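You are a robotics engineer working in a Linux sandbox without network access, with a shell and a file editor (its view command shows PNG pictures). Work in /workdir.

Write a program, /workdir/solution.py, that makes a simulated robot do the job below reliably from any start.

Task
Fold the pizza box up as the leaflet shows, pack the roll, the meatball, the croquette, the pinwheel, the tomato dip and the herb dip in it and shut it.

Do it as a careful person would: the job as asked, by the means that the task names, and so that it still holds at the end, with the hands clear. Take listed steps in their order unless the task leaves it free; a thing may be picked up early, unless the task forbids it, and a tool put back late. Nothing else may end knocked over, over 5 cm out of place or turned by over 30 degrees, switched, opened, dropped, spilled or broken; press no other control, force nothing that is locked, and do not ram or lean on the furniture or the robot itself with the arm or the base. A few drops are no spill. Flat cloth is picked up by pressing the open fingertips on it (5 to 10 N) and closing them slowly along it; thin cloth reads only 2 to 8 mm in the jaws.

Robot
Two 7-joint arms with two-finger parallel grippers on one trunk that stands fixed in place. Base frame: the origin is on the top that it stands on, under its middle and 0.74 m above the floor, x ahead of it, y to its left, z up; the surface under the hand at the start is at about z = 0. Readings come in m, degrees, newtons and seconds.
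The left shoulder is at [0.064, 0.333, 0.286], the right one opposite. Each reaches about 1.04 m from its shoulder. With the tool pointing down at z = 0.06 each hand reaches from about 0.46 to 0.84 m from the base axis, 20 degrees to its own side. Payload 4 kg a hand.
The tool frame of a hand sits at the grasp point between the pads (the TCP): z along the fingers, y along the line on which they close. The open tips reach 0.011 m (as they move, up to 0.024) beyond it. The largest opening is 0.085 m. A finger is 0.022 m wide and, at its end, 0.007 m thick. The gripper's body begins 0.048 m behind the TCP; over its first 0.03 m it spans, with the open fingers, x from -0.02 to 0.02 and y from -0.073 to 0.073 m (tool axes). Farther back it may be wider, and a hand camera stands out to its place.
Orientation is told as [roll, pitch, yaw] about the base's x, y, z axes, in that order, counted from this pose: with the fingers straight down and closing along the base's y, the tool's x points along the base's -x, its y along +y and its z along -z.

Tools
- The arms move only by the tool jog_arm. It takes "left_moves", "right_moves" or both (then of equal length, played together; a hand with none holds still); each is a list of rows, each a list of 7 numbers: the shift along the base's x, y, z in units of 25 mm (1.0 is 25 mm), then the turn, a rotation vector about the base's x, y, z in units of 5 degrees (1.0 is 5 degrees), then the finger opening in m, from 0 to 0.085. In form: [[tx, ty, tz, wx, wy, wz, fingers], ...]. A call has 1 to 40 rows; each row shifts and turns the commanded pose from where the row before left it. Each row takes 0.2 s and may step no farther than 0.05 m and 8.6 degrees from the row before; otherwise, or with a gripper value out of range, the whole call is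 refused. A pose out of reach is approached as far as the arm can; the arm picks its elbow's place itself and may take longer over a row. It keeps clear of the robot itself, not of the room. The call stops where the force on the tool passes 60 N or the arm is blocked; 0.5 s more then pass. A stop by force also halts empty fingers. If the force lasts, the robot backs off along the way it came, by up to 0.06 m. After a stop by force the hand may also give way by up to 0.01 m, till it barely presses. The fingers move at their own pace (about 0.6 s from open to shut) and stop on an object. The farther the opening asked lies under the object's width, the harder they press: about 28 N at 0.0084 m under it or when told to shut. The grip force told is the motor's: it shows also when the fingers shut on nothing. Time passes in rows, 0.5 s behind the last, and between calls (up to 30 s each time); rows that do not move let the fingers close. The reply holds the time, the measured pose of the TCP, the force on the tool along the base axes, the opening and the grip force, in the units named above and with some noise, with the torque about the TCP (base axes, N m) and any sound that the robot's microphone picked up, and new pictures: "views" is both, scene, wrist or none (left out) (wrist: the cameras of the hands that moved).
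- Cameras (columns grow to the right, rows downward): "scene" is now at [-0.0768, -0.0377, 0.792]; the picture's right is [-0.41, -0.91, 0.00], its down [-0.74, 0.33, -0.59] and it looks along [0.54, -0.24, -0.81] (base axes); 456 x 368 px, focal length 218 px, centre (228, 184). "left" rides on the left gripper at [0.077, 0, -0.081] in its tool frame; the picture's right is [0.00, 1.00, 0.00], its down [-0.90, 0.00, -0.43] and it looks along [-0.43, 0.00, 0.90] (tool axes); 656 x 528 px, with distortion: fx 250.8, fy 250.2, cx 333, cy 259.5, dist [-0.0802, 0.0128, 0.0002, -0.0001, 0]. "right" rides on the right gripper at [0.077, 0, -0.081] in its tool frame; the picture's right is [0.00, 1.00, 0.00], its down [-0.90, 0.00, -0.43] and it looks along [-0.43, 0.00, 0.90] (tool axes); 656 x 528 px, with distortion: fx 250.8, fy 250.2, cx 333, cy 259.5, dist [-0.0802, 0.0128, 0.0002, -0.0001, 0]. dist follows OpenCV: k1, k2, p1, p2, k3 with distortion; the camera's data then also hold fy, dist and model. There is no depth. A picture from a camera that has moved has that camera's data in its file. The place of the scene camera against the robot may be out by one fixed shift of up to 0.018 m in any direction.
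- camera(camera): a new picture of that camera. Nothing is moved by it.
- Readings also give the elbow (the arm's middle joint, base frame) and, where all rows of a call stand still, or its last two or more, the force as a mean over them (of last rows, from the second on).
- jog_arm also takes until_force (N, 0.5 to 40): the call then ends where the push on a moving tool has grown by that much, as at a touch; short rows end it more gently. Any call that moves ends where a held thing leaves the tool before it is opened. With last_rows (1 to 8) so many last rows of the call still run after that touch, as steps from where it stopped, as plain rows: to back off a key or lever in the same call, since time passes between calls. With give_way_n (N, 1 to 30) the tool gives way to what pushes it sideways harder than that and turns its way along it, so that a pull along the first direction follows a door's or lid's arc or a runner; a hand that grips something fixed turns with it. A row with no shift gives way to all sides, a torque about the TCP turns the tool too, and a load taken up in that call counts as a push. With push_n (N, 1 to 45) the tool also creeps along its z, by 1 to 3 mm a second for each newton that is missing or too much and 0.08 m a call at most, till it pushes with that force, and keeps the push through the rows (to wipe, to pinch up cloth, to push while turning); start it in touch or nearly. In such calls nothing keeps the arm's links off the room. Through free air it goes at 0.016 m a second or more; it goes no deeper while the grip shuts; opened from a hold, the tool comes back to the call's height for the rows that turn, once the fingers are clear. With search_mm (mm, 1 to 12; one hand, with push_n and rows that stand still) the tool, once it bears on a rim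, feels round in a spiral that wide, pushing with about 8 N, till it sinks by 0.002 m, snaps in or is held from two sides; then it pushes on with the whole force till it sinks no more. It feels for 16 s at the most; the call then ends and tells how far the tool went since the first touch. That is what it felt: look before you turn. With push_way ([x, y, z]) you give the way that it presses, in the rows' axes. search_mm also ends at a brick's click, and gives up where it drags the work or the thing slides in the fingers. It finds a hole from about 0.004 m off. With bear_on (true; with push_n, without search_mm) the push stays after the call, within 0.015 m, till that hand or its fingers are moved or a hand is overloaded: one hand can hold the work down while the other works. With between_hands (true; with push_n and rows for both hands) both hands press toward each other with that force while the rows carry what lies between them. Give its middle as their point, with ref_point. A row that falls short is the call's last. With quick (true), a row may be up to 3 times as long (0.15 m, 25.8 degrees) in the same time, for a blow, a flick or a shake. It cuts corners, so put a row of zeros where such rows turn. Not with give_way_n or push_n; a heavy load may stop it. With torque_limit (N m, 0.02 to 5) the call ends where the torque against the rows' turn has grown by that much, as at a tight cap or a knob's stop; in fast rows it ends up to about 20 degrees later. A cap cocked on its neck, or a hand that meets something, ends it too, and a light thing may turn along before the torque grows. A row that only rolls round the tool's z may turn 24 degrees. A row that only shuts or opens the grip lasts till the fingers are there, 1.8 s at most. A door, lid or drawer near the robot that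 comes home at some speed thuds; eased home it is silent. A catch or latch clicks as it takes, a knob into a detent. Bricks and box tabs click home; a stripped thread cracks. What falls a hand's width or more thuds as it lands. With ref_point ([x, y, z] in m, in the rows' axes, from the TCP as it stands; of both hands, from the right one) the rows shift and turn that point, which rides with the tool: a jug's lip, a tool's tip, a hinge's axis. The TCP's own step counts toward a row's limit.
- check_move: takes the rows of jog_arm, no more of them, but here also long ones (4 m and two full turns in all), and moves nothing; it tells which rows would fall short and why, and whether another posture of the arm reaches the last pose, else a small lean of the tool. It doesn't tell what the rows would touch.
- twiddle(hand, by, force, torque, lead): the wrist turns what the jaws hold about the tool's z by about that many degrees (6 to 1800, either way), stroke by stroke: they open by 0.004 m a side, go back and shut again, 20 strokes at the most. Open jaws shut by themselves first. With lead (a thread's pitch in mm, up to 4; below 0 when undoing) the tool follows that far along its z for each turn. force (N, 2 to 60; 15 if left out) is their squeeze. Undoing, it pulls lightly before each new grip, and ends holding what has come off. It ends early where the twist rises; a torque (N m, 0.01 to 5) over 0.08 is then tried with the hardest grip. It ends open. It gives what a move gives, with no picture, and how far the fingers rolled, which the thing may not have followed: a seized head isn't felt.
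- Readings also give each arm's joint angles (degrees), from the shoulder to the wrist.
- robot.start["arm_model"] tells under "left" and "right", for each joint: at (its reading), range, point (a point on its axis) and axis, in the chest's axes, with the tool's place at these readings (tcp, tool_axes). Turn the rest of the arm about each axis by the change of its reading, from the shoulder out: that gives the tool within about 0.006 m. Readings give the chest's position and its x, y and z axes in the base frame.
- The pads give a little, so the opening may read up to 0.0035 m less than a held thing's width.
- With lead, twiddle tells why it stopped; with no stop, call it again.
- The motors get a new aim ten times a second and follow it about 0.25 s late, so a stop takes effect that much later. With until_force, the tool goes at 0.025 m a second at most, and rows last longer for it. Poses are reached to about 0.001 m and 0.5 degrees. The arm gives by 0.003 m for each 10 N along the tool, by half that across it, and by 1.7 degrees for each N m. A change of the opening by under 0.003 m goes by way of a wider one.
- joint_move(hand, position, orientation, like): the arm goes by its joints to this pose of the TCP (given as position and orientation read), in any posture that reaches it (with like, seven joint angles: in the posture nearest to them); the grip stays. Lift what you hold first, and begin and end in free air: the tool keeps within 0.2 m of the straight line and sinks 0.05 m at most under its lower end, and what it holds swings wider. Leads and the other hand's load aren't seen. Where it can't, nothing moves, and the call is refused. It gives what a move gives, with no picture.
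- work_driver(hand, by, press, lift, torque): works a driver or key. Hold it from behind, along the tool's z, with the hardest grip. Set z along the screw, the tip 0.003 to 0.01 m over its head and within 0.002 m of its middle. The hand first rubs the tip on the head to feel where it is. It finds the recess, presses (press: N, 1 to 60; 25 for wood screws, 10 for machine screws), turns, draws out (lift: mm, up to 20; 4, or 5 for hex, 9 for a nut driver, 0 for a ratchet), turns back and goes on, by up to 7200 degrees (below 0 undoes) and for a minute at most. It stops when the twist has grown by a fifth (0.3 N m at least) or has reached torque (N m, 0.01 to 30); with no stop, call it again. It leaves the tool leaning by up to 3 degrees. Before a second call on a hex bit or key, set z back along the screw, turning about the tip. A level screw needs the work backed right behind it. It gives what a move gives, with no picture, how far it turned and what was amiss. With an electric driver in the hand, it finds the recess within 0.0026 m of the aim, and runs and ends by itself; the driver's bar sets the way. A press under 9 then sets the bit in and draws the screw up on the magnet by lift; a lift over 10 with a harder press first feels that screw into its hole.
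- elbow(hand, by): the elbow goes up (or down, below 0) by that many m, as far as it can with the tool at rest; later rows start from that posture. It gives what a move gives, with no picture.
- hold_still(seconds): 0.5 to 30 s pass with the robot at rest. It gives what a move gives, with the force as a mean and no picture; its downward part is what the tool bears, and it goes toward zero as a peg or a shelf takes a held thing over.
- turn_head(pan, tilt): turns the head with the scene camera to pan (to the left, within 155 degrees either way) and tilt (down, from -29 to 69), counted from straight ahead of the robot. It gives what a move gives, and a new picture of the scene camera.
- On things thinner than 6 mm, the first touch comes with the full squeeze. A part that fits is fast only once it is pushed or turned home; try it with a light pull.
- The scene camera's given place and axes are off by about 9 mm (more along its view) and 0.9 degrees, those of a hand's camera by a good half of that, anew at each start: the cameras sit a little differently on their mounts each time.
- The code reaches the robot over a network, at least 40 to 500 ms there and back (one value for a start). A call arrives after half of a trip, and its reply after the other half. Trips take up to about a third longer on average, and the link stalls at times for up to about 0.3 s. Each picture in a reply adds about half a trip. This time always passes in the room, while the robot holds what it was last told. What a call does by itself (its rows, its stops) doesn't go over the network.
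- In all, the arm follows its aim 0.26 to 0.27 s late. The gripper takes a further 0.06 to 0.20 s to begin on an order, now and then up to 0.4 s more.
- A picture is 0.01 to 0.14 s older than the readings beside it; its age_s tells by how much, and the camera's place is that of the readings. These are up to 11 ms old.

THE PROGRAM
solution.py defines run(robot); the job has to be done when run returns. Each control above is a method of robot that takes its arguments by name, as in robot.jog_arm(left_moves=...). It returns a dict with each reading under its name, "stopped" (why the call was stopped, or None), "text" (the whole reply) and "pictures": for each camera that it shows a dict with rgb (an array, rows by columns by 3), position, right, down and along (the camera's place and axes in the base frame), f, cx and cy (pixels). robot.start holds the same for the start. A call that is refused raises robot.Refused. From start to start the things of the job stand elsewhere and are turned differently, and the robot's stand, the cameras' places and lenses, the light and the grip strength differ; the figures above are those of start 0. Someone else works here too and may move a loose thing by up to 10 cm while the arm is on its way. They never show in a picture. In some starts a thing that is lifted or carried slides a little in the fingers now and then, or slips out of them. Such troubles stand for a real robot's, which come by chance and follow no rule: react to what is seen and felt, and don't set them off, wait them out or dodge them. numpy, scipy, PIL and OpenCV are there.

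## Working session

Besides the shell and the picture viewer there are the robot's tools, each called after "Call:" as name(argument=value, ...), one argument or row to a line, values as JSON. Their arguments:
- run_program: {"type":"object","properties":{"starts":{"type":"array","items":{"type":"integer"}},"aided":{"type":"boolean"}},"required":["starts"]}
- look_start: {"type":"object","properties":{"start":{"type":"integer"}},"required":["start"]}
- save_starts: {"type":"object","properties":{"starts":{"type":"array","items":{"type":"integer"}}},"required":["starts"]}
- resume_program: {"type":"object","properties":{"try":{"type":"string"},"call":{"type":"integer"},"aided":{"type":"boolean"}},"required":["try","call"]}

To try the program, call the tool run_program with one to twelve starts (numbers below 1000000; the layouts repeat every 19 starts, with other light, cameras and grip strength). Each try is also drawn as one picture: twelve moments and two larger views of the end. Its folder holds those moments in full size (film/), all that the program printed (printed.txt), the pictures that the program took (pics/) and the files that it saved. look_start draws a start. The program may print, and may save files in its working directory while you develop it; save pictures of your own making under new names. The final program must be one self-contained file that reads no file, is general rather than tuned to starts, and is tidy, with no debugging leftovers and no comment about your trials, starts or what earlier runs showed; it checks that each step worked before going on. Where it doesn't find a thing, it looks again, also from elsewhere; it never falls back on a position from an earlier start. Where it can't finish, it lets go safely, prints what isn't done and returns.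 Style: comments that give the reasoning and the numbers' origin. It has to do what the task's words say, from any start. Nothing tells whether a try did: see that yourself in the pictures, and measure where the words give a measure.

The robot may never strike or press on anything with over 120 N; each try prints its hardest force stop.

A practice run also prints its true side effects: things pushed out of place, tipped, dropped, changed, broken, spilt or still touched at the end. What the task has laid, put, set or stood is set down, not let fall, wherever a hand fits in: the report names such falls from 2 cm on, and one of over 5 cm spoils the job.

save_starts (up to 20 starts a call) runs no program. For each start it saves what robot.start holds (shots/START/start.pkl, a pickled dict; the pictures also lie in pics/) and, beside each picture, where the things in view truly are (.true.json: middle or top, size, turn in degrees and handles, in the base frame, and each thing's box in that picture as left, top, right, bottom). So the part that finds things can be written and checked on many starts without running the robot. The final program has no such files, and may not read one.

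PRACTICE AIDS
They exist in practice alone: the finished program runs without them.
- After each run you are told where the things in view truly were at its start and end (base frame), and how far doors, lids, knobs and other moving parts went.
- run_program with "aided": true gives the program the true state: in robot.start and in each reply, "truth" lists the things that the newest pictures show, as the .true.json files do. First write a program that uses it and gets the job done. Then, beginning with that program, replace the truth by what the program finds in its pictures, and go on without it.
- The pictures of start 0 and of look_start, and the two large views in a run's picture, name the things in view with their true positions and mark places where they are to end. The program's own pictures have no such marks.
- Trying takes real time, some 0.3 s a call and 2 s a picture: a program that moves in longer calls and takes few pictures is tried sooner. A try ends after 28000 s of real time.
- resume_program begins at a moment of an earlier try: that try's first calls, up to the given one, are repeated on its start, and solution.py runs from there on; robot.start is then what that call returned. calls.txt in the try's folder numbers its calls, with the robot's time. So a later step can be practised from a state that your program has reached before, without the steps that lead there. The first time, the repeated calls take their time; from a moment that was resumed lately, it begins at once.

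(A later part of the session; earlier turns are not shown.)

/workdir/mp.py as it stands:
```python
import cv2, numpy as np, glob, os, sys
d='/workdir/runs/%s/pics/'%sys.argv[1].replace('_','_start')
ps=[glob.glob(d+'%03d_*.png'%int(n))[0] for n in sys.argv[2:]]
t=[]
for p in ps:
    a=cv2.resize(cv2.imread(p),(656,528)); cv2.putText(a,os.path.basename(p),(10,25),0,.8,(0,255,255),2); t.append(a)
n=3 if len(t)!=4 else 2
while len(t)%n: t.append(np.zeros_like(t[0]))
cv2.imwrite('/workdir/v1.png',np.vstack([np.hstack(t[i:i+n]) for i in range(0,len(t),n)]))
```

View /workdir/m_096.png

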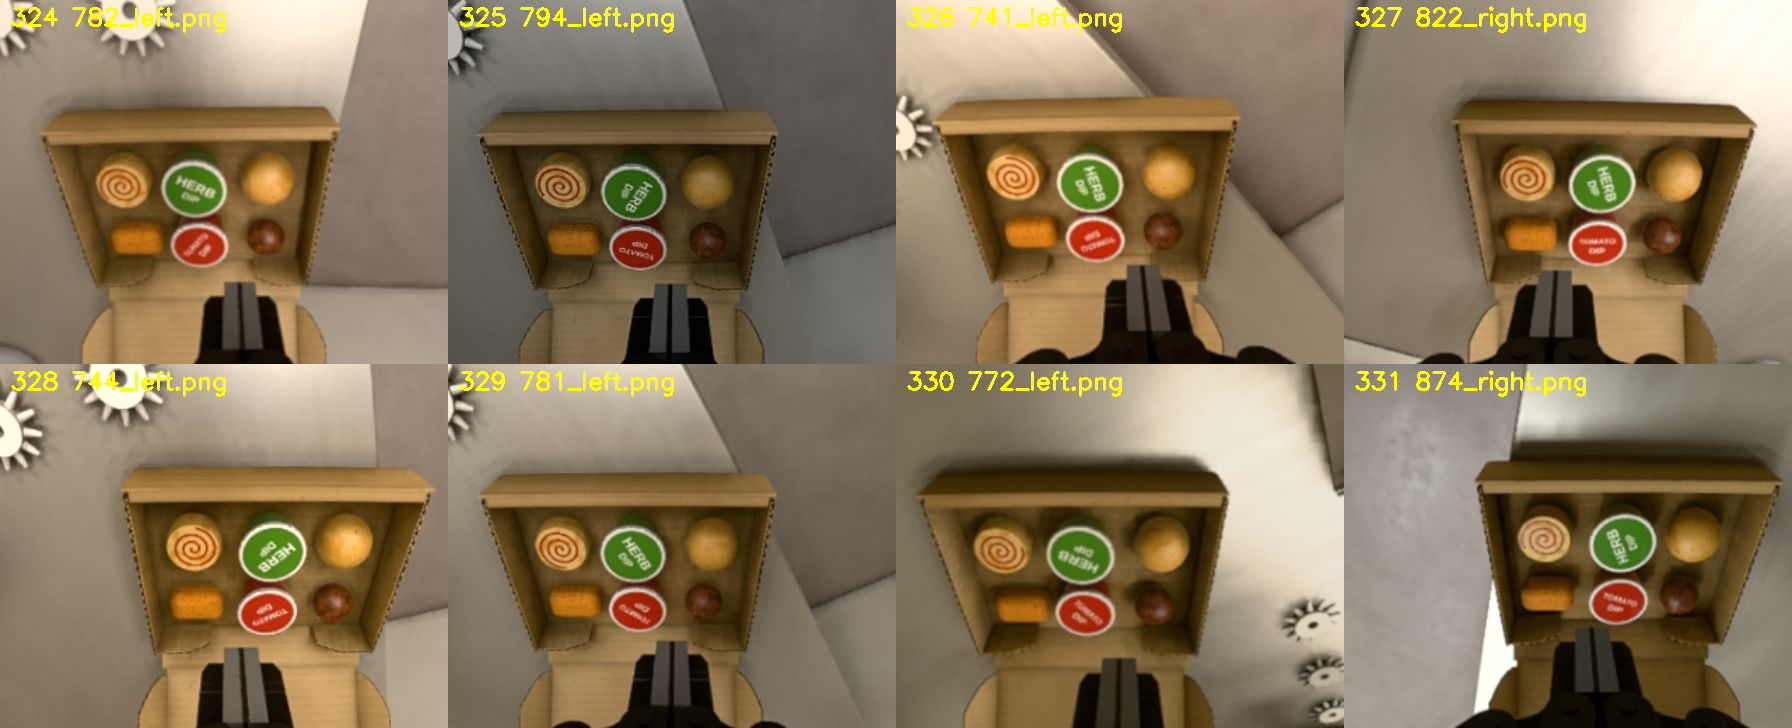

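View /workdir/runs/096_start331/film.png

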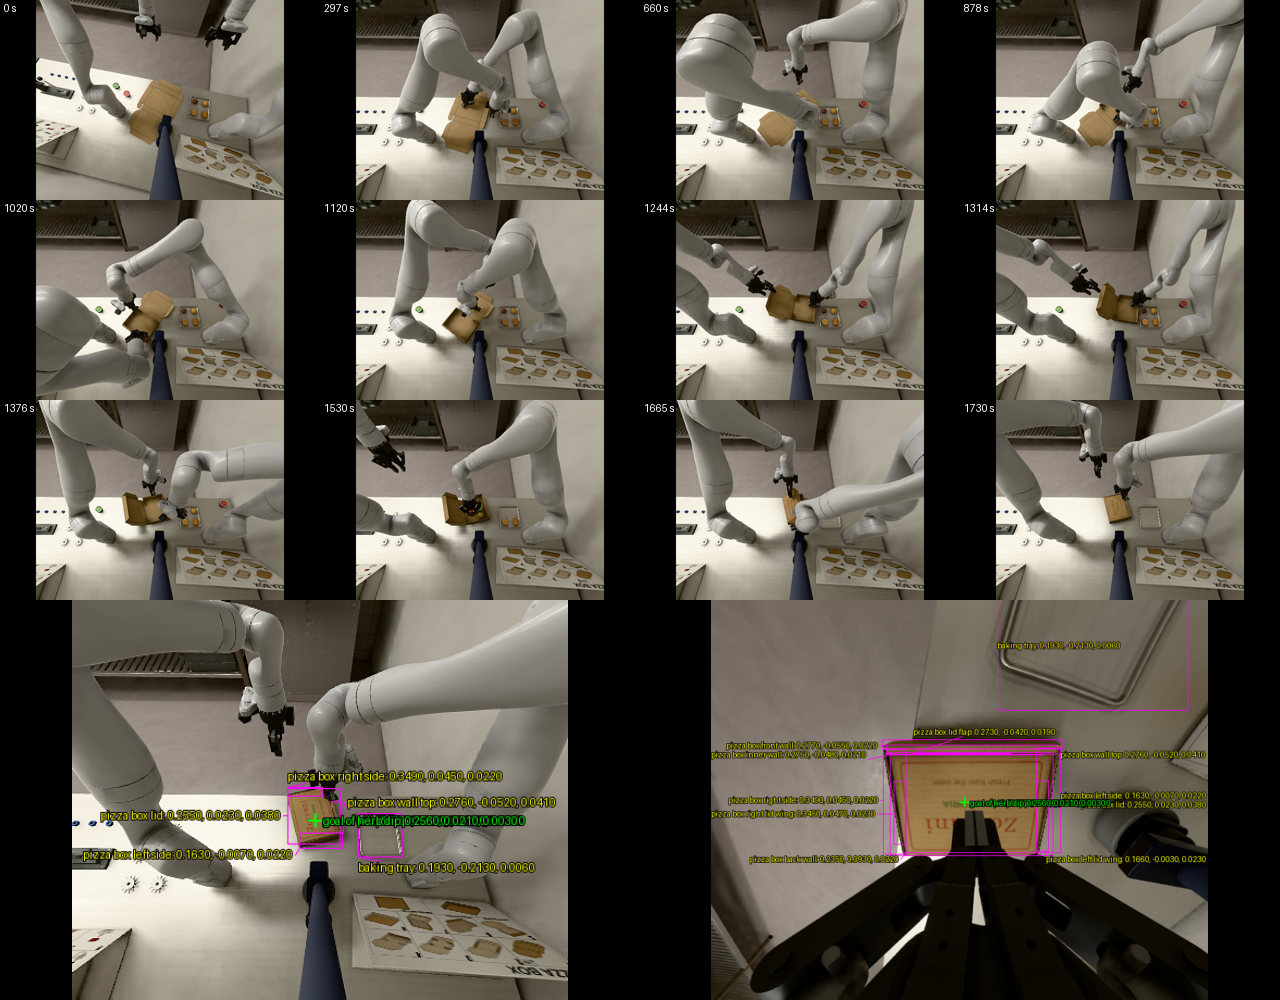

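Call:
run_program(
  starts=[332,333,334,335,336,337,338,339],
)

```text
start 332: the program ran to its end; ended at 1670 s after 810 calls; force stops 0; side effects: none; picture: runs/097_start332/film.png
truly, at the start (base frame, m): pizza box middle [0.255, -0.318, 0.002], turned 62.0 degrees; roll middle [0.245, -0.571, 0.019], turned 54.0 degrees; pizza box inside top [0.254, -0.318, 0.003], turned 62.0 degrees; meatball middle [0.183, -0.534, 0.019], turned 54.0 degrees; croquette middle [0.204, -0.64, 0.017], turned 54.0 degrees; pinwheel middle [0.142, -0.603, 0.014], turned 54.0 degrees; tomato dip middle [0.289, -0.106, 0.015], turned -108.0 degrees; herb dip middle [0.277, -0.027, 0.015], turned -110.0 degrees; pizza box leaflet middle [-0.07, -0.641, 0.133], turned 98.0 degrees; pin wheel middle [0.3, 0.11, 0.006], turned -79.0 degrees; pizza box right side middle [0.311, -0.216, 0.002], turned to 0.0 degrees (shut 90.0, open 0.0); pizza box right back ear middle [0.226, -0.17, 0.002], turned to 0.0 degrees (shut 90.0, open 0.0); pizza box right front ear middle [0.397, -0.262, 0.002], turned to 0.0 degrees (shut 90.0, open 0.0); pin wheel middle [0.21, 0.11, 0.006], turned -57.0 degrees; pizza box right lid wing middle [0.138, -0.134, 0.002], turned to 0.0 degrees (shut 90.0, open 0.0); pin wheel middle [0.3, 0.2, 0.006], turned -90.0 degrees
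truly, at the end (base frame, m): pizza box inside top [0.358, -0.027, 0.003], turned 171.0 degrees; pizza box wall top middle [0.369, 0.047, 0.041], turned to 94.7 degrees (shut 90.0, open 0.0); pizza box lid middle [0.357, -0.03, 0.038], turned to 92.1 degrees (shut 90.0, open 0.0); pizza box inner wall middle [0.369, 0.044, 0.021], turned to 84.2 degrees (shut 90.0, open 0.0); pizza box front wall middle [0.37, 0.051, 0.022], turned to 89.3 degrees (shut 90.0, open 0.0); pizza box lid flap middle [0.368, 0.038, 0.019], turned to 97.3 degrees (shut 90.0, open 0.0); pizza box right lid wing middle [0.266, -0.014, 0.023], turned to 87.3 degrees (shut 90.0, open 0.0); pizza box left lid wing middle [0.449, -0.042, 0.023], turned to 87.3 degrees (shut 90.0, open 0.0); pizza box right side middle [0.263, -0.01, 0.022], turned to 90.0 degrees (shut 90.0, open 0.0); pizza box left side middle [0.453, -0.04, 0.022], turned to 90.0 degrees (shut 90.0, open 0.0); pizza box back wall middle [0.346, -0.101, 0.022], turned to 90.6 degrees (shut 90.0, open 0.0); pin wheel middle [0.3, 0.11, 0.006], turned -79.0 degrees; pin wheel middle [0.21, 0.11, 0.006], turned -57.0 degrees; pin wheel middle [0.3, 0.2, 0.006], turned -90.0 degrees; pin wheel middle [0.21, 0.2, 0.006], turned -68.0 degrees; pin wheel middle [0.12, 0.11, 0.006], turned -35.0 degrees
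truly, parts that move: pizza box right side turns from 90 (shut) to 0 (open) degrees: 0 at the start, 0 to 160.2 on the way, 90 at the end; pizza box right back ear turns from 90 (shut) to 0 (open) degrees: 0 at the start, -77 to 171.4 on the way, 90.7 at the end; pizza box right front ear turns from 90 (shut) to 0 (open) degrees: 0 at the start, -77 to 172 on the way, 89.5 at the end; pizza box right lid wing turns from 90 (shut) to 0 (open) degrees: 0 at the start, 0 to 98.8 on the way, 87.3 at the end; pizza box wall top turns from 90 (shut) to 0 (open) degrees: -0 at the start, -0 to 98.7 on the way, 94.7 at the end; pizza box front wall turns from 90 (shut) to 0 (open) degrees: -0 at the start, -0.1 to 90.9 on the way, 89.3 at the end; pizza box inner wall turns from 90 (shut) to 0 (open) degrees: 0 at the start, -1.4 to 108 on the way, 84.2 at the end; pizza box left front ear turns from 90 (shut) to 0 (open) degrees: 0 at the start, -77.9 to 171.7 on the way, 89.5 at the end

start 333: the program ran to its end; ended at 256 s after 58 calls; force stops 0; side effects: herb dip is still touched; picture: runs/097_start333/film.png
truly, at the start (base frame, m): pizza box middle [0.22, -0.289, 0.002], turned 84.0 degrees; roll middle [0.189, -0.584, 0.019], turned -90.0 degrees; pizza box inside top [0.218, -0.288, 0.003], turned 84.0 degrees; meatball middle [0.26, -0.577, 0.019], turned -90.0 degrees; croquette middle [0.181, -0.504, 0.017], turned -90.0 degrees; pinwheel middle [0.253, -0.498, 0.014], turned -90.0 degrees; tomato dip middle [0.302, -0.101, 0.015], turned -126.0 degrees; herb dip middle [0.119, -0.096, 0.015], turned 20.0 degrees; pizza box leaflet middle [-0.044, -0.639, 0.133], turned 102.0 degrees; baking tray middle [0.221, -0.541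, 0.006], turned 5.0 degrees; pizza box right front ear middle [0.329, -0.183, 0.002], turned to 0.0 degrees (shut 90.0, open 0.0); pin wheel middle [0.25, 0.11, 0.006], turned -79.0 degrees
truly, at the end (base frame, m): pizza box middle [0.22, -0.289, 0.002], turned 84.0 degrees; pizza box inside top [0.218, -0.288, 0.003], turned 84.0 degrees; meatball middle [0.26, -0.577, 0.019], turned -90.0 degrees; tomato dip middle [0.331, 0.18, 0.015], turned -112.0 degrees; herb dip middle [0.03, -0.15, 0.149], turned -14.0 degrees; pizza box right lid wing middle [0.041, -0.162, 0.002], turned to 0.0 degrees (shut 90.0, open 0.0); wheel spacer middle [0.275, 0.29, 0.005], turned -90.0 degrees; pizza box right back ear middle [0.136, -0.163, 0.002], turned to 0.0 degrees (shut 90.0, open 0.0); pizza box lid middle [0.032, -0.269, 0.002], turned to 0.0 degrees (shut 90.0, open 0.0); pizza box lid flap middle [-0.054, -0.26, 0.002], turned to 0.0 degrees (shut 90.0, open 0.0); pizza box back wall middle [0.123, -0.279, 0.002], turned to -0.0 degrees (shut 90.0, open 0.0); pin wheel middle [0.25, 0.2, 0.006], turned -90.0 degrees; pizza box right side middle [0.232, -0.172, 0.002], turned to 0.0 degrees (shut 90.0, open 0.0); docker frame middle [0.15, 0.426, 0.103], turned 90.0 degrees; pizza box left lid wing middle [0.019, -0.375, 0.002], turned to 0.0 degrees (shut 90.0, open 0.0); pin wheel middle [0.25, 0.11, 0.006], turned -79.0 degrees
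truly, parts that move: pizza box right front ear turns from 90 (shut) to 0 (open) degrees: 0 at the start, 0 to 0 on the way, 0 at the end; pizza box left front ear turns from 90 (shut) to 0 (open) degrees: 0 at the start, 0 to 0 on the way, 0 at the end; pizza box wall top turns from 90 (shut) to 0 (open) degrees: -0 at the start, -0 to -0 on the way, -0 at the end; pizza box inner wall turns from 90 (shut) to 0 (open) degrees: 0 at the start, 0 to 0 on the way, 0 at the end; pizza box front wall turns from 90 (shut) to 0 (open) degrees: -0 at the start, -0 to -0 on the way, -0 at the end; pizza box left side turns from 90 (shut) to 0 (open) degrees: 0 at the start, 0 to 0 on the way, 0 at the end; pizza box right side turns from 90 (shut) to 0 (open) degrees: 0 at the start, 0 to 0 on the way, 0 at the end; pizza box right back ear turns from 90 (shut) to 0 (open) degrees: 0 at the start, 0 to 0 on the way, 0 at the end
Trying again: a move was stopped: stopped in row 34 (right hand): the arm was blocked (forearm on something outside); the commanded pose is now the measured one
Trying again: a move was stopped: stopped in row 20 (right hand): the arm was blocked (forearm on something outside); the commanded pose is now the measured one
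Trying again: a move was stopped: stopped in row 2 (right hand): the arm was blocked (forearm on something outside); the commanded pose is now the measured one
Giving up: a move was stopped: stopped in row 24 (right hand): the arm was blocked (forearm on something outside); the commanded pose is now the measured one
Not done: fold up the left side; fold up the right side; fold in the left front ear; fold in the left back ear; fold in the right front ear; fold in the right back ear; straighten the left side; straighten the right side; raise the front wall; roll the front wall over and lock it; start the crease of the left wing; start the crease of the right wing; start the crease of the flap; raise the back wall; fold the flap; fold in the wings; pack the tomato dip; pack the herb dip; pack the roll; pack the meatball; pack the croquette; pack the pinwheel; tuck in the wings; press the lid shut
The hands could not be drawn back: a move was stopped: stopped in row 3 (right hand): the arm was blocked (forearm on something outside); the commanded pose is now the measured one

start 334: the program ran to its end; ended at 756 s after 383 calls; force stops 4, the hardest at 79 N; side effects: none; picture: runs/097_start334/film.png
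truly, at the start (base frame, m): pizza box middle [0.195, -0.081, 0.002], turned -107.0 degrees; roll middle [0.205, 0.095, 0.019], turned -23.0 degrees; pizza box inside top [0.197, -0.082, 0.003], turned -107.0 degrees; meatball middle [0.227, 0.164, 0.019], turned -23.0 degrees; croquette middle [0.129, 0.119, 0.017], turned -23.0 degrees; pinwheel middle [0.151, 0.188, 0.014], turned -23.0 degrees; tomato dip middle [0.204, -0.409, 0.015], turned 6.0 degrees; herb dip middle [0.278, -0.312, 0.015], turned -162.0 degrees; pizza box leaflet middle [0.494, 0.236, 0.133], turned -99.0 degrees; pizza box left lid wing middle [0.409, -0.034, 0.002], turned to 0.0 degrees (shut 90.0, open 0.0); dough docker leaflet middle [0.499, -0.76, 0.133], turned -90.0 degrees; pizza box left back ear middle [0.321, 0.002, 0.002], turned to 0.0 degrees (shut 90.0, open 0.0); pin wheel middle [0.28, -0.51, 0.006], turned 145.0 degrees; pizza box lid flap middle [0.459, -0.161, 0.002], turned to 0.0 degrees (shut 90.0, open 0.0); pizza box right lid wing middle [0.347, -0.239, 0.002], turned to 0.0 degrees (shut 90.0, open 0.0); pizza box lid middle [0.375, -0.136, 0.002], turned to 0.0 degrees (shut 90.0, open 0.0)
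truly, at the end (base frame, m): pizza box middle [0.444, -0.203, 0.002], turned 151.0 degrees; roll middle [0.205, 0.095, 0.019], turned -23.0 degrees; pizza box inside top [0.443, -0.204, 0.003], turned 151.0 degrees; meatball middle [0.227, 0.164, 0.019], turned -23.0 degrees; croquette middle [0.129, 0.119, 0.017], turned -23.0 degrees; pinwheel middle [0.151, 0.188, 0.014], turned -23.0 degrees; tomato dip middle [0.321, 0.231, 0.015], turned -159.0 degrees; pizza box left back ear middle [0.475, -0.303, 0.023], turned to 89.1 degrees (shut 90.0, open 0.0); pizza box left side middle [0.53, -0.25, 0.022], turned to 86.6 degrees (shut 90.0, open 0.0); pizza box inner wall middle [0.513, -0.077, 0.002], turned to -0.0 degrees (shut 90.0, open 0.0); pizza box wall top middle [0.502, -0.097, 0.002], turned to -0.0 degrees (shut 90.0, open 0.0); pizza box back wall middle [0.398, -0.288, 0.002], turned to 0.0 degrees (shut 90.0, open 0.0); pizza box left front ear middle [0.543, -0.173, 0.023], turned to 89.3 degrees (shut 90.0, open 0.0); pizza box front wall middle [0.491, -0.118, 0.002], turned to 0.1 degrees (shut 90.0, open 0.0); pizza box right back ear middle [0.345, -0.232, 0.021], turned to 90.7 degrees (shut 90.0, open 0.0); pizza box right front ear middle [0.417, -0.105, 0.021], turned to 90.3 degrees (shut 90.0, open 0.0)
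truly, parts that move: pizza box left lid wing turns from 90 (shut) to 0 (open) degrees: 0 at the start, 0 to 0.1 on the way, 0.1 at the end; pizza box left back ear turns from 90 (shut) to 0 (open) degrees: 0 at the start, -76.7 to 169.7 on the way, 89.1 at the end; pizza box lid flap turns from 90 (shut) to 0 (open) degrees: 0 at the start, 0 to 0 on the way, -0 at the end; pizza box right lid wing turns from 90 (shut) to 0 (open) degrees: 0 at the start, 0 to 0 on the way, 0 at the end; pizza box lid turns from 90 (shut) to 0 (open) degrees: 0 at the start, -0.2 to 0.1 on the way, -0.2 at the end; pizza box right back ear turns from 90 (shut) to 0 (open) degrees: 0 at the start, -77.9 to 171.7 on the way, 90.7 at the end; pizza box back wall turns from 90 (shut) to 0 (open) degrees: -0 at the start, -0.1 to 0.3 on the way, 0 at the end; pizza box left side turns from 90 (shut) to 0 (open) degrees: 0 at the start, 0 to 160.2 on the way, 86.6 at the end
Trying again: a move was stopped: stopped in row 6 (left hand): the force on the tool passed its limit at 78 N (the readings are from after the stop); the commanded pose is now the measured one
Trying again: a move was stopped: stopped in row 6 (left hand): the force on the tool passed its limit at 73 N (the readings are from after the stop); the commanded pose is now the measured one
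Trying again: a move was stopped: stopped in row 6 (left hand): the force on the tool passed its limit at 79 N (the readings are from after the stop); the commanded pose is now the measured one
Giving up: a move was stopped: stopped in row 6 (left hand): the force on the tool passed its limit at 76 N (the readings are from after the stop); the commanded pose is now the measured one
Not done: raise the front wall; roll the front wall over and lock it; start the crease of the left wing; start the crease of the right wing; start the crease of the flap; raise the back wall; fold the flap; fold in the wings; pack the tomato dip; pack the herb dip; pack the roll; pack the meatball; pack the croquette; pack the pinwheel; tuck in the wings; press the lid shut

start 335: the program ran to its end; ended at 1817 s after 808 calls; force stops 0; side effects: none; picture: runs/097_start335/film.png
truly, at the start (base frame, m): pizza box middle [0.216, 0.422, 0.002], turned -86.0 degrees; roll middle [0.142, 0.63, 0.019], turned -59.0 degrees; pizza box inside top [0.218, 0.422, 0.003], turned -86.0 degrees; meatball middle [0.201, 0.673, 0.019], turned -59.0 degrees; croquette middle [0.095, 0.695, 0.017], turned -59.0 degrees; pinwheel middle [0.153, 0.737, 0.014], turned -59.0 degrees; tomato dip middle [0.065, 0.16, 0.015], turned 136.0 degrees; herb dip middle [0.161, 0.191, 0.015], turned 155.0 degrees; pin wheel middle [0.28, -0.01, 0.006], turned 145.0 degrees; pin wheel middle [0.28, -0.1, 0.006], turned 134.0 degrees; baking tray middle [0.148, 0.684, 0.006], turned 36.0 degrees; pin wheel middle [0.19, -0.01, 0.006], turned 123.0 degrees; pin wheel middle [0.19, -0.1, 0.006], turned 112.0 degrees; dough docker leaflet middle [0.499, -0.26, 0.133], turned -90.0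 degrees; pin wheel middle [0.1, -0.01, 0.006], turned 101.0 degrees; pizza box left front ear middle [0.109, 0.531, 0.002], turned to 0.0 degrees (shut 90.0, open 0.0)
truly, at the end (base frame, m): pizza box inside top [0.472, 0.255, 0.003], turned 40.0 degrees; pizza box wall top middle [0.521, 0.198, 0.042], turned to 86.9 degrees (shut 90.0, open 0.0); pizza box lid middle [0.47, 0.257, 0.038], turned to 92.1 degrees (shut 90.0, open 0.0); pizza box inner wall middle [0.518, 0.201, 0.022], turned to 92.1 degrees (shut 90.0, open 0.0); pizza box front wall middle [0.523, 0.195, 0.022], turned to 89.3 degrees (shut 90.0, open 0.0); pizza box lid flap middle [0.514, 0.205, 0.019], turned to 98.1 degrees (shut 90.0, open 0.0); pizza box right lid wing middle [0.542, 0.316, 0.023], turned to 87.4 degrees (shut 90.0, open 0.0); pizza box left lid wing middle [0.401, 0.196, 0.023], turned to 87.3 degrees (shut 90.0, open 0.0); pizza box right side middle [0.546, 0.316, 0.022], turned to 90.7 degrees (shut 90.0, open 0.0); pizza box left side middle [0.4, 0.192, 0.022], turned to 90.7 degrees (shut 90.0, open 0.0); pin wheel middle [0.28, -0.01, 0.006], turned 145.0 degrees; pizza box back wall middle [0.424, 0.312, 0.022], turned to 90.6 degrees (shut 90.0, open 0.0); pizza box left back ear middle [0.37, 0.262, 0.021], turned to 91.1 degrees (shut 90.0, open 0.0); pin wheel middle [0.19, -0.01, 0.006], turned 123.0 degrees; pin wheel middle [0.28, -0.1, 0.006], turned 134.0 degrees; pin wheel middle [0.19, -0.1, 0.006], turned 112.0 degrees
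truly, parts that move: pizza box left front ear turns from 90 (shut) to 0 (open) degrees: 0 at the start, -78.4 to 172 on the way, 89.5 at the end; pizza box back wall turns from 90 (shut) to 0 (open) degrees: -0 at the start, -0.2 to 90.7 on the way, 90.6 at the end; pizza box lid turns from 90 (shut) to 0 (open) degrees: 0 at the start, -0.3 to 92.1 on the way, 92.1 at the end; pizza box right back ear turns from 90 (shut) to 0 (open) degrees: 0 at the start, -76.9 to 172 on the way, 91.9 at the end; pizza box right lid wing turns from 90 (shut) to 0 (open) degrees: 0 at the start, -0.1 to 100.1 on the way, 87.4 at the end; pizza box right side turns from 90 (shut) to 0 (open) degrees: 0 at the start, -0.1 to 160.1 on the way, 90.7 at the end; pizza box left back ear turns from 90 (shut) to 0 (open) degrees: 0 at the start, -78.3 to 172 on the way, 91.1 at the end; pizza box lid flap turns from 90 (shut) to 0 (open) degrees: 0 at the start, -0.1 to 172 on the way, 98.1 at the end
Trying again: the tomato dip is not between the fingers

start 336: the program ran to its end; ended at 1517 s after 791 calls; force stops 0; side effects: none; picture: runs/097_start336/film.png
truly, at the start (base frame, m): pizza box middle [0.336, -0.41, 0.002], turned 98.0 degrees; roll middle [0.154, -0.715, 0.019], turned -112.0 degrees; pizza box inside top [0.334, -0.411, 0.003], turned 98.0 degrees; meatball middle [0.223, -0.736, 0.019], turned -112.0 degrees; croquette middle [0.177, -0.639, 0.017], turned -112.0 degrees; pinwheel middle [0.246, -0.66, 0.014], turned -112.0 degrees; tomato dip middle [0.304, -0.141, 0.015], turned -159.0 degrees; herb dip middle [0.024, -0.138, 0.015], turned 136.0 degrees; pizza box leaflet middle [-0.094, -0.658, 0.133], turned 84.0 degrees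; baking tray middle [0.2, -0.688, 0.006], turned -17.0 degrees; pizza box left lid wing middle [0.163, -0.544, 0.002], turned to 0.0 degrees (shut 90.0, open 0.0); pizza box right front ear middle [0.416, -0.281, 0.002], turned to 0.0 degrees (shut 90.0, open 0.0); pin wheel middle [0.3, 0.06, 0.006], turned -79.0 degrees; pizza box lid flap middle [0.063, -0.45, 0.002], turned to 0.0 degrees (shut 90.0, open 0.0); pizza box left back ear middle [0.258, -0.539, 0.002], turned to 0.0 degrees (shut 90.0, open 0.0); pin wheel middle [0.3, 0.15, 0.006], turned -90.0 degrees
truly, at the end (base frame, m): pizza box inside top [0.363, -0.111, 0.003], turned 141.0 degrees; pizza box wall top middle [0.41, -0.052, 0.042], turned to 81.8 degrees (shut 90.0, open 0.0); pizza box lid middle [0.361, -0.113, 0.038], turned to 92.1 degrees (shut 90.0, open 0.0); pizza box inner wall middle [0.408, -0.055, 0.023], turned to 97.1 degrees (shut 90.0, open 0.0); pizza box front wall middle [0.412, -0.05, 0.022], turned to 89.3 degrees (shut 90.0, open 0.0); pizza box lid flap middle [0.404, -0.059, 0.019], turned to 95.6 degrees (shut 90.0, open 0.0); pizza box left lid wing middle [0.434, -0.17, 0.023], turned to 87.2 degrees (shut 90.0, open 0.0); pizza box right lid wing middle [0.29, -0.053, 0.023], turned to 87.2 degrees (shut 90.0, open 0.0); pizza box left side middle [0.439, -0.17, 0.022], turned to 89.9 degrees (shut 90.0, open 0.0); pizza box right side middle [0.289, -0.049, 0.022], turned to 89.8 degrees (shut 90.0, open 0.0); pizza box back wall middle [0.316, -0.169, 0.022], turned to 90.6 degrees (shut 90.0, open 0.0); pin wheel middle [0.3, 0.06, 0.006], turned -79.0 degrees; pin wheel middle [0.21, 0.15, 0.006], turned -68.0 degrees; pin wheel middle [0.3, 0.15, 0.006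], turned -90.0 degrees; pin wheel middle [0.21, 0.06, 0.006], turned -57.0 degrees; wheel spacer middle [0.325, 0.24, 0.005], turned -90.0 degrees
truly, parts that move: pizza box left lid wing turns from 90 (shut) to 0 (open) degrees: 0 at the start, 0 to 95.4 on the way, 87.2 at the end; pizza box right front ear turns from 90 (shut) to 0 (open) degrees: 0 at the start, -75 to 171.1 on the way, 89.5 at the end; pizza box lid flap turns from 90 (shut) to 0 (open) degrees: 0 at the start, 0 to 172 on the way, 95.6 at the end; pizza box left back ear turns from 90 (shut) to 0 (open) degrees: 0 at the start, -78.9 to 172 on the way, 90.7 at the end; pizza box front wall turns from 90 (shut) to 0 (open) degrees: -0 at the start, -0.1 to 90.9 on the way, 89.3 at the end; pizza box back wall turns from 90 (shut) to 0 (open) degrees: -0 at the start, -0.4 to 90.7 on the way, 90.6 at the end; pizza box left side turns from 90 (shut) to 0 (open) degrees: 0 at the start, 0 to 160.8 on the way, 89.9 at the end; pizza box wall top turns from 90 (shut) to 0 (open) degrees: -0 at the start, -0 to 98.7 on the way, 81.8 at the end
Trying again: the herb dip is not between the fingers
Trying again: the herb dip is out of this hand's reach

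start 337: the program ran to its end; ended at 1662 s after 813 calls; force stops 0; side effects: none; picture: runs/097_start337/film.png
truly, at the start (base frame, m): pizza box middle [0.275, 0.352, 0.002], turned -95.0 degrees; roll middle [0.127, 0.751, 0.019], turned 108.0 degrees; pizza box inside top [0.277, 0.352, 0.003], turned -95.0 degrees; meatball middle [0.06, 0.723, 0.019], turned 108.0 degrees; croquette middle [0.158, 0.677, 0.017], turned 108.0 degrees; pinwheel middle [0.091, 0.649, 0.014], turned 108.0 degrees; tomato dip middle [0.079, 0.134, 0.015], turned -37.0 degrees; herb dip middle [0.253, 0.109, 0.015], turned -15.0 degrees; pizza box left back ear middle [0.381, 0.46, 0.002], turned to 0.0 degrees (shut 90.0, open 0.0); pizza box left lid wing middle [0.475, 0.442, 0.002], turned to 0.0 degrees (shut 90.0, open 0.0); pizza box left side middle [0.286, 0.469, 0.002], turned to 0.0 degrees (shut 90.0, open 0.0); pizza box back wall middle [0.372, 0.344, 0.002], turned to -0.0 degrees (shut 90.0, open 0.0); pizza box lid middle [0.463, 0.336, 0.002], turned to 0.0 degrees (shut 90.0, open 0.0); pizza box leaflet middle [0.415, 0.743, 0.133], turned -71.0 degrees; pin wheel middle [0.28, -0.01, 0.006], turned 145.0 degrees; pizza box lid flap middle [0.55, 0.328, 0.002], turned to 0.0 degrees (shut 90.0, open 0.0)
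truly, at the end (base frame, m): pizza box inside top [0.467, 0.175, 0.003], turned 133.0 degrees; pizza box wall top middle [0.522, 0.226, 0.041], turned to 94.9 degrees (shut 90.0, open 0.0); pizza box lid middle [0.465, 0.173, 0.038], turned to 92.3 degrees (shut 90.0, open 0.0); pizza box inner wall middle [0.52, 0.223, 0.021], turned to 84.1 degrees (shut 90.0, open 0.0); pizza box front wall middle [0.525, 0.228, 0.022], turned to 89.3 degrees (shut 90.0, open 0.0); pizza box right lid wing middle [0.403, 0.242, 0.023], turned to 87.2 degrees (shut 90.0, open 0.0); pizza box left lid wing middle [0.53, 0.106, 0.023], turned to 87.2 degrees (shut 90.0, open 0.0); pizza box right side middle [0.403, 0.246, 0.022], turned to 90.0 degrees (shut 90.0, open 0.0); pizza box left side middle [0.535, 0.105, 0.022], turned to 89.7 degrees (shut 90.0, open 0.0); pizza box back wall middle [0.413, 0.124, 0.022], turned to 90.5 degrees (shut 90.0, open 0.0); dough docker leaflet middle [0.499, -0.26, 0.133], turned -90.0 degrees; pin wheel middle [0.28, -0.01, 0.006], turned 145.0 degrees; pin wheel middle [0.28, -0.1, 0.006], turned 134.0 degrees; pin wheel middle [0.19, -0.01, 0.006], turned 123.0 degrees; docker frame middle [0.2, -0.326, 0.103], turned -90.0 degrees
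truly, parts that move: pizza box left back ear turns from 90 (shut) to 0 (open) degrees: 0 at the start, -75.6 to 172 on the way, 90.1 at the end; pizza box left lid wing turns from 90 (shut) to 0 (open) degrees: 0 at the start, 0 to 95.6 on the way, 87.2 at the end; pizza box left side turns from 90 (shut) to 0 (open) degrees: 0 at the start, -0.1 to 159.9 on the way, 89.7 at the end; pizza box back wall turns from 90 (shut) to 0 (open) degrees: -0 at the start, -0.6 to 90.7 on the way, 90.5 at the end; pizza box lid turns from 90 (shut) to 0 (open) degrees: 0 at the start, -0.3 to 92.3 on the way, 92.3 at the end; pizza box lid flap turns from 90 (shut) to 0 (open) degrees: 0 at the start, 0 to 172 on the way, 97.9 at the end; pizza box right back ear turns from 90 (shut) to 0 (open) degrees: 0 at the start, -76.5 to 172 on the way, 90.8 at the end; pizza box right lid wing turns from 90 (shut) to 0 (open) degrees: 0 at the start, 0 to 98.7 on the way, 87.2 at the end

start 338: the program ran to its end; ended at 1496 s after 774 calls; force stops 0; side effects: none; picture: runs/097_start338/film.png
truly, at the start (base frame, m): pizza box middle [0.23, -0.211, 0.002], turned 74.0 degrees; roll middle [0.228, -0.501, 0.019], turned 177.0 degrees; pizza box inside top [0.229, -0.211, 0.003], turned 74.0 degrees; meatball middle [0.23, -0.573, 0.019], turned 177.0 degrees; croquette middle [0.308, -0.498, 0.017], turned 177.0 degrees; pinwheel middle [0.31, -0.57, 0.014], turned 177.0 degrees; tomato dip middle [0.17, 0.015, 0.015], turned -39.0 degrees; herb dip middle [0.327, -0.024, 0.015], turned -41.0 degrees; pizza box right front ear middle [0.356, -0.126, 0.002], turned to 0.0 degrees (shut 90.0, open 0.0); pizza box inner wall middle [0.368, -0.25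, 0.002], turned to 0.0 degrees (shut 90.0, open 0.0); pizza box wall top middle [0.346, -0.244, 0.002], turned to -0.0 degrees (shut 90.0, open 0.0); pizza box right side middle [0.262, -0.099, 0.002], turned to 0.0 degrees (shut 90.0, open 0.0); pizza box front wall middle [0.323, -0.238, 0.002], turned to -0.0 degrees (shut 90.0, open 0.0); baking tray middle [0.269, -0.536, 0.006], turned -88.0 degrees; pin wheel middle [0.3, 0.11, 0.006], turned -79.0 degrees; pizza box left front ear middle [0.293, -0.35, 0.002], turned to 0.0 degrees (shut 90.0, open 0.0)
truly, at the end (base frame, m): pizza box inside top [0.354, -0.036, 0.003], turned 164.0 degrees; pizza box wall top middle [0.374, 0.036, 0.042], turned to 87.9 degrees (shut 90.0, open 0.0); pizza box lid middle [0.353, -0.039, 0.038], turned to 92.3 degrees (shut 90.0, open 0.0); pizza box inner wall middle [0.373, 0.032, 0.022], turned to 91.1 degrees (shut 90.0, open 0.0); pizza box front wall middle [0.375, 0.039, 0.022], turned to 89.2 degrees (shut 90.0, open 0.0); pizza box right lid wing middle [0.264, -0.013, 0.023], turned to 87.2 degrees (shut 90.0, open 0.0); pizza box left lid wing middle [0.443, -0.062, 0.023], turned to 87.2 degrees (shut 90.0, open 0.0); pizza box right side middle [0.261, -0.009, 0.022], turned to 89.3 degrees (shut 90.0, open 0.0); pizza box left side middle [0.448, -0.061, 0.022], turned to 89.6 degrees (shut 90.0, open 0.0); pizza box back wall middle [0.334, -0.108, 0.022], turned to 90.5 degrees (shut 90.0, open 0.0); pin wheel middle [0.3, 0.11, 0.006], turned -79.0 degrees; pin wheel middle [0.21, 0.11, 0.006], turned -57.0 degrees; pin wheel middle [0.3, 0.2, 0.006], turned -90.0 degrees; pin wheel middle [0.21, 0.2, 0.006], turned -68.0 degrees; pin wheel middle [0.12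, 0.11, 0.006], turned -35.0 degrees; pin wheel middle [0.12, 0.2, 0.006], turned -46.0 degrees
truly, parts that move: pizza box right front ear turns from 90 (shut) to 0 (open) degrees: 0 at the start, -76.3 to 172 on the way, 89.5 at the end; pizza box inner wall turns from 90 (shut) to 0 (open) degrees: 0 at the start, -1.4 to 109.7 on the way, 91.1 at the end; pizza box wall top turns from 90 (shut) to 0 (open) degrees: -0 at the start, -0 to 98.6 on the way, 87.9 at the end; pizza box right side turns from 90 (shut) to 0 (open) degrees: 0 at the start, 0 to 160.1 on the way, 89.3 at the end; pizza box front wall turns from 90 (shut) to 0 (open) degrees: -0 at the start, -0.1 to 90.9 on the way, 89.2 at the end; pizza box left front ear turns from 90 (shut) to 0 (open) degrees: 0 at the start, -75.9 to 171.8 on the way, 89.5 at the end; pizza box left side turns from 90 (shut) to 0 (open) degrees: 0 at the start, 0 to 160 on the way, 89.6 at the end; pizza box right back ear turns from 90 (shut) to 0 (open) degrees: 0 at the start, -76.3 to 172 on the way, 89.9 at the end

start 339: the program ran to its end; ended at 1592 s after 821 calls; force stops 0; side effects: none; picture: runs/097_start339/film.png
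truly, at the start (base frame, m): pizza box middle [0.23, 0.364, 0.002], turned -92.0 degrees; roll middle [0.124, 0.724, 0.019], turned 132.0 degrees; pizza box inside top [0.232, 0.364, 0.003], turned -92.0 degrees; meatball middle [0.075, 0.671, 0.019], turned 132.0 degrees; croquette middle [0.183, 0.669, 0.017], turned 132.0 degrees; pinwheel middle [0.134, 0.616, 0.014], turned 132.0 degrees; tomato dip middle [0.089, 0.146, 0.015], turned -128.0 degrees; herb dip middle [0.365, 0.163, 0.015], turned -24.0 degrees; pin wheel middle [0.28, -0.01, 0.006], turned 145.0 degrees; pin wheel middle [0.28, -0.1, 0.006], turned 134.0 degrees; pin wheel middle [0.19, -0.01, 0.006], turned 123.0 degrees; baking tray middle [0.129, 0.67, 0.006], turned -133.0 degrees; pin wheel middle [0.19, -0.1, 0.006], turned 112.0 degrees; pizza box right back ear middle [0.322, 0.244, 0.002], turned to 0.0 degrees (shut 90.0, open 0.0); pizza box right lid wing middle [0.417, 0.25, 0.002], turned to 0.0 degrees (shut 90.0, open 0.0); dough docker leaflet middle [0.499, -0.26, 0.133], turned -90.0 degrees
truly, at the end (base frame, m): pizza box inside top [0.416, 0.131, 0.003], turned 63.0 degrees; pizza box wall top middle [0.483, 0.096, 0.042], turned to 89.1 degrees (shut 90.0, open 0.0); pizza box lid middle [0.413, 0.132, 0.038], turned to 92.1 degrees (shut 90.0, open 0.0); pizza box inner wall middle [0.479, 0.098, 0.022], turned to 89.9 degrees (shut 90.0, open 0.0); pizza box front wall middle [0.486, 0.095, 0.022], turned to 89.2 degrees (shut 90.0, open 0.0); pizza box lid flap middle [0.474, 0.101, 0.019], turned to 96.2 degrees (shut 90.0, open 0.0); pizza box right lid wing middle [0.457, 0.214, 0.023], turned to 87.2 degrees (shut 90.0, open 0.0); pizza box right side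 middle [0.461, 0.216, 0.022], turned to 89.8 degrees (shut 90.0, open 0.0); pizza box left lid wing middle [0.373, 0.048, 0.023], turned to 87.3 degrees (shut 90.0, open 0.0); pizza box left side middle [0.373, 0.044, 0.022], turned to 90.0 degrees (shut 90.0, open 0.0); pizza box back wall middle [0.349, 0.165, 0.022], turned to 90.6 degrees (shut 90.0, open 0.0); pin wheel middle [0.28, -0.01, 0.006], turned 145.0 degrees; pin wheel middle [0.28, -0.1, 0.006], turned 134.0 degrees; pin wheel middle [0.19, -0.01, 0.006], turned 123.0 degrees; pin wheel middle [0.19, -0.1, 0.006], turned 112.0 degrees; dough docker leaflet middle [0.499, -0.26, 0.133], turned -90.0 degrees
truly, parts that move: pizza box right back ear turns from 90 (shut) to 0 (open) degrees: 0 at the start, -78.8 to 172 on the way, 90.7 at the end; pizza box right lid wing turns from 90 (shut) to 0 (open) degrees: 0 at the start, 0 to 94.5 on the way, 87.2 at the end; pizza box back wall turns from 90 (shut) to 0 (open) degrees: -0 at the start, -0.4 to 90.7 on the way, 90.6 at the end; pizza box left back ear turns from 90 (shut) to 0 (open) degrees: 0 at the start, -77 to 172 on the way, 90.1 at the end; pizza box lid turns from 90 (shut) to 0 (open) degrees: 0 at the start, -0.2 to 92.1 on the way, 92.1 at the end; pizza box left lid wing turns from 90 (shut) to 0 (open) degrees: 0 at the start, 0 to 106.5 on the way, 87.3 at the end; pizza box left side turns from 90 (shut) to 0 (open) degrees: 0 at the start, -0.1 to 160.2 on the way, 90 at the end; pizza box lid flap turns from 90 (shut) to 0 (open) degrees: 0 at the start, -0.1 to 172 on the way, 96.2 at the end
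```

```bash
cd /workdir; sed -n 20,58p runs/097_start333/calls.txt | tr '\n' ';'; echo; ls runs/097_start333/pics | grep png | tr '\n' ' '; echo; sed -n 318,383p runs/097_start334/calls.txt | sed 's/ s / /' | tr '\n' ';'; ls runs/097_start334/pics | grep png | tail -15 | tr '\n' ' '; python mp.py 097_334 $(ls runs/097_start334/pics | grep png | tail -6 | cut -c1-3); sed -n '/    def low_way/,/    def set_down/p' src/i_worker.py; sed -n '/    def let_go/,/^$/p' src/*.py
```

```text
20 77.4 s joint_move;21 77.7 s camera;22 89.4 s joint_move;23 89.6 s camera;24 100.6 s joint_move;25 100.8 s camera;26 106.4 s joint_move;27 106.7 s camera;28 115.7 s joint_move;29 115.9 s camera;30 123.2 s joint_move;31 154.5 s jog_arm;32 158.4 s joint_move;33 158.6 s camera;34 160.6 s jog_arm;35 163.5 s jog_arm;36 165.3 s jog_arm;37 174.5 s jog_arm;38 176.4 s jog_arm;39 177.4 s jog_arm;40 180.2 s jog_arm;41 182.9 s jog_arm;42 184.5 s jog_arm;43 186.8 s jog_arm;44 189.9 s jog_arm;45 194.9 s joint_move;46 195.1 s camera;47 197.1 s jog_arm;48 200.0 s jog_arm;49 201.8 s jog_arm;50 211.1 s jog_arm;51 219.9 s jog_arm;52 227.7 s jog_arm;53 232.8 s jog_arm;54 234.3 s jog_arm;55 237.1 s joint_move;56 246.9 s jog_arm;57 253.2 s jog_arm;58 255.7 s jog_arm;
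000_left.png 000_right.png 000_scene.png 006_scene.png 007_left.png 010_left.png 012_left.png 015_left.png 018_left.png 021_right.png 024_right.png 026_right.png 029_right.png 032_right.png 035_scene.png 038_right.png 041_right.png 047_left.png 064_right.png 
318 647.4 camera;319 647.5 camera;320 649.6 jog_arm;321 650.6 jog_arm;322 651.4 jog_arm;323 653.8 jog_arm;324 653.8 camera;325 654.0 camera;326 654.1 camera;327 670.5 joint_move;328 670.6 camera;329 670.7 camera;330 670.9 camera;331 673.5 jog_arm;332 675.5 jog_arm;333 677.3 jog_arm;334 678.7 jog_arm;335 679.7 joint_move;336 679.8 camera;337 679.9 camera;338 680.0 camera;339 682.2 jog_arm;340 683.1 jog_arm;341 683.9 jog_arm;342 686.1 jog_arm;343 686.2 camera;344 686.4 camera;345 686.5 camera;346 703.3 joint_move;347 703.5 camera;348 703.6 camera;349 703.7 camera;350 706.4 jog_arm;351 708.4 jog_arm;352 710.2 jog_arm;353 711.8 jog_arm;354 713.2 jog_arm;355 714.2 joint_move;356 714.2 camera;357 714.4 camera;358 714.5 camera;359 716.6 jog_arm;360 717.6 jog_arm;361 718.4 jog_arm;362 720.6 jog_arm;363 720.7 camera;364 720.9 camera;365 721.0 camera;366 738.0 joint_move;367 738.0 camera;368 738.2 camera;369 738.3 camera;370 740.9 jog_arm;371 743.0 jog_arm;372 744.8 jog_arm;373 746.1 jog_arm;374 747.6 jog_arm;375 749.0 jog_arm;376 749.9 joint_move;377 750.0 camera;378 750.1 camera;379 750.3 camera;380 752.4 jog_arm;381 753.2 jog_arm;382 754.0 jog_arm;383 756.2 jog_arm;369_left.png 370_right.png 371_scene.png 378_left.png 379_right.png 380_scene.png 385_left.png 386_right.png 387_scene.png 389_left.png 390_right.png 391_scene.png 399_left.png 400_right.png 401_scene.png     def low_way(self, hand, name, start, goal, box, avoid=()):
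        """Poses that take a thing to over the goal, and their margin. They stay low, where a slip does little harm."""
        arms, shares, random = self.arms, np.linspace(0, 1, 45), np.random.default_rng(0)
        rim, heights = turn(Z, np.arange(0, 360, 45)) @ vec(20, 0, 30), self.room.heights.astype(float)
        tops = np.vstack([box.points()] + [ball[:3] + rim for ball in self.thing_balls(name, packed=True)])
        cells = np.clip(np.round(COARSE.index(tops)), 0, np.array(COARSE.shape) - 1).astype(int)
        np.maximum.at(heights, tuple(cells.T), tops[:, 2])
        # The thing hangs 12.5 under the fingertips, and up to 30 once it has slid in them.
        # Even so it has to pass over whatever lies within 55.
        heights = ndimage.maximum_filter(heights, footprint=disc(5)) + 35
        avoid = np.vstack([box.balls(), *avoid])

        # The way of a move by the joints turns the wrist the right way round. It is bent by three waves.
        way = arms.way(hand, [raised(pose, HOVER) for pose in (start, start, goal)])
        gone = np.r_[0, np.cumsum(norm(np.diff(way.tip, axis=0)) + 1e-3)]
        x, y, yaws = (np.interp(shares * gone[-1], gone, values) for values in
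                      (*way.tip.T[:2], np.unwrap(azimuth(way.R[:, :, 1].T), period=360)))
        R, waves = turn(Z, yaws - yaws[-1]) @ goal.R, sind(np.outer(shares, (180, 360, 540)))

        def rated(bends):
            tips = np.c_[x, y, 0 * x] + waves @ bends
            needed = np.maximum(look_up(heights, np.round(COARSE.index(tips))), tips[:, 2])
            tips[:, 2] = (ndimage.maximum_filter(needed, 3) - norm((tips[:, None] - tips)[..., :2])).max(1)
            poses = Pose(tips, R, np.full(len(tips), KINDS[name].width))
            eases, steps = arms.ease(hand, poses, avoid), norm(np.diff(tips, axis=0)) + 1e-3
            # At the table's edge it would fall to the floor, 740 below.
            falls = tips[:, 2] + np.interp(self.room.inside(self.room.table, tips), (0, 30), (740, 0))
            cost = 30 * np.maximum(8 - eases, 0).sum() + np.average(falls[1:], weights=steps) + steps.sum() / 40
            return cost, bends, poses, eases.min()

        tried = [rated(np.zeros((3, 3)))]
        for spread in np.geomspace(200, 10, 600):
            tried.sort(key=lambda entry: entry[0])
            parent = tried[random.integers(min(len(tried), spread / 10))][1]
            tried.append(rated(parent + random.normal(0, spread, (3, 3)) / ((1,), (2,), (3,))))
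        return min(tried, key=lambda entry: entry[0])[2:]

    def carry(self, goal):
        """Take the load to over the goal."""
        arms, (hand, name, _) = self.arms, self.arms.load
        goal = with_opening(goal, KINDS[name].width)
        way, margin = self.low_way(hand, name, arms.measured(hand), goal, self.box)
        if arms.ease(hand, way, arms.balls(OTHER[hand])).min() < min(margin, 10):
            self.make_way(OTHER[hand], swept(hand, way))
            way, margin = self.low_way(hand, name, arms.measured(hand), goal, self.box, [arms.balls(OTHER[hand])])
        if margin > 0:
            arms.trace(hand, [with_opening(Pose(*fields), 0) for fields in zip(*way)], pace=16, rest=0)
        else:
            self.approach(hand, with_opening(goal, 0))
        self.check_held(hand, name)

    def set_down(self, pose):
    def let_go(self):
        """Put back what is in the hand, let go of the card and draw the hands back."""
        arms = self.arms
        if arms.load and arms.measured(arms.load[0]).w > KINDS[arms.load[1]].width - 12:
            source = arms.load[2]
            self.carry(source)
            self.set_down(source)
        arms.load = None
        for hand in sorted(HANDS, key=lambda hand: hand == self.holder):
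            if arms.measured(hand).w > arms.told[hand].w + 1.5:
                arms.grip(hand, min(arms.measured(hand).w + 20, OPEN))
            self.rise(hand)
```

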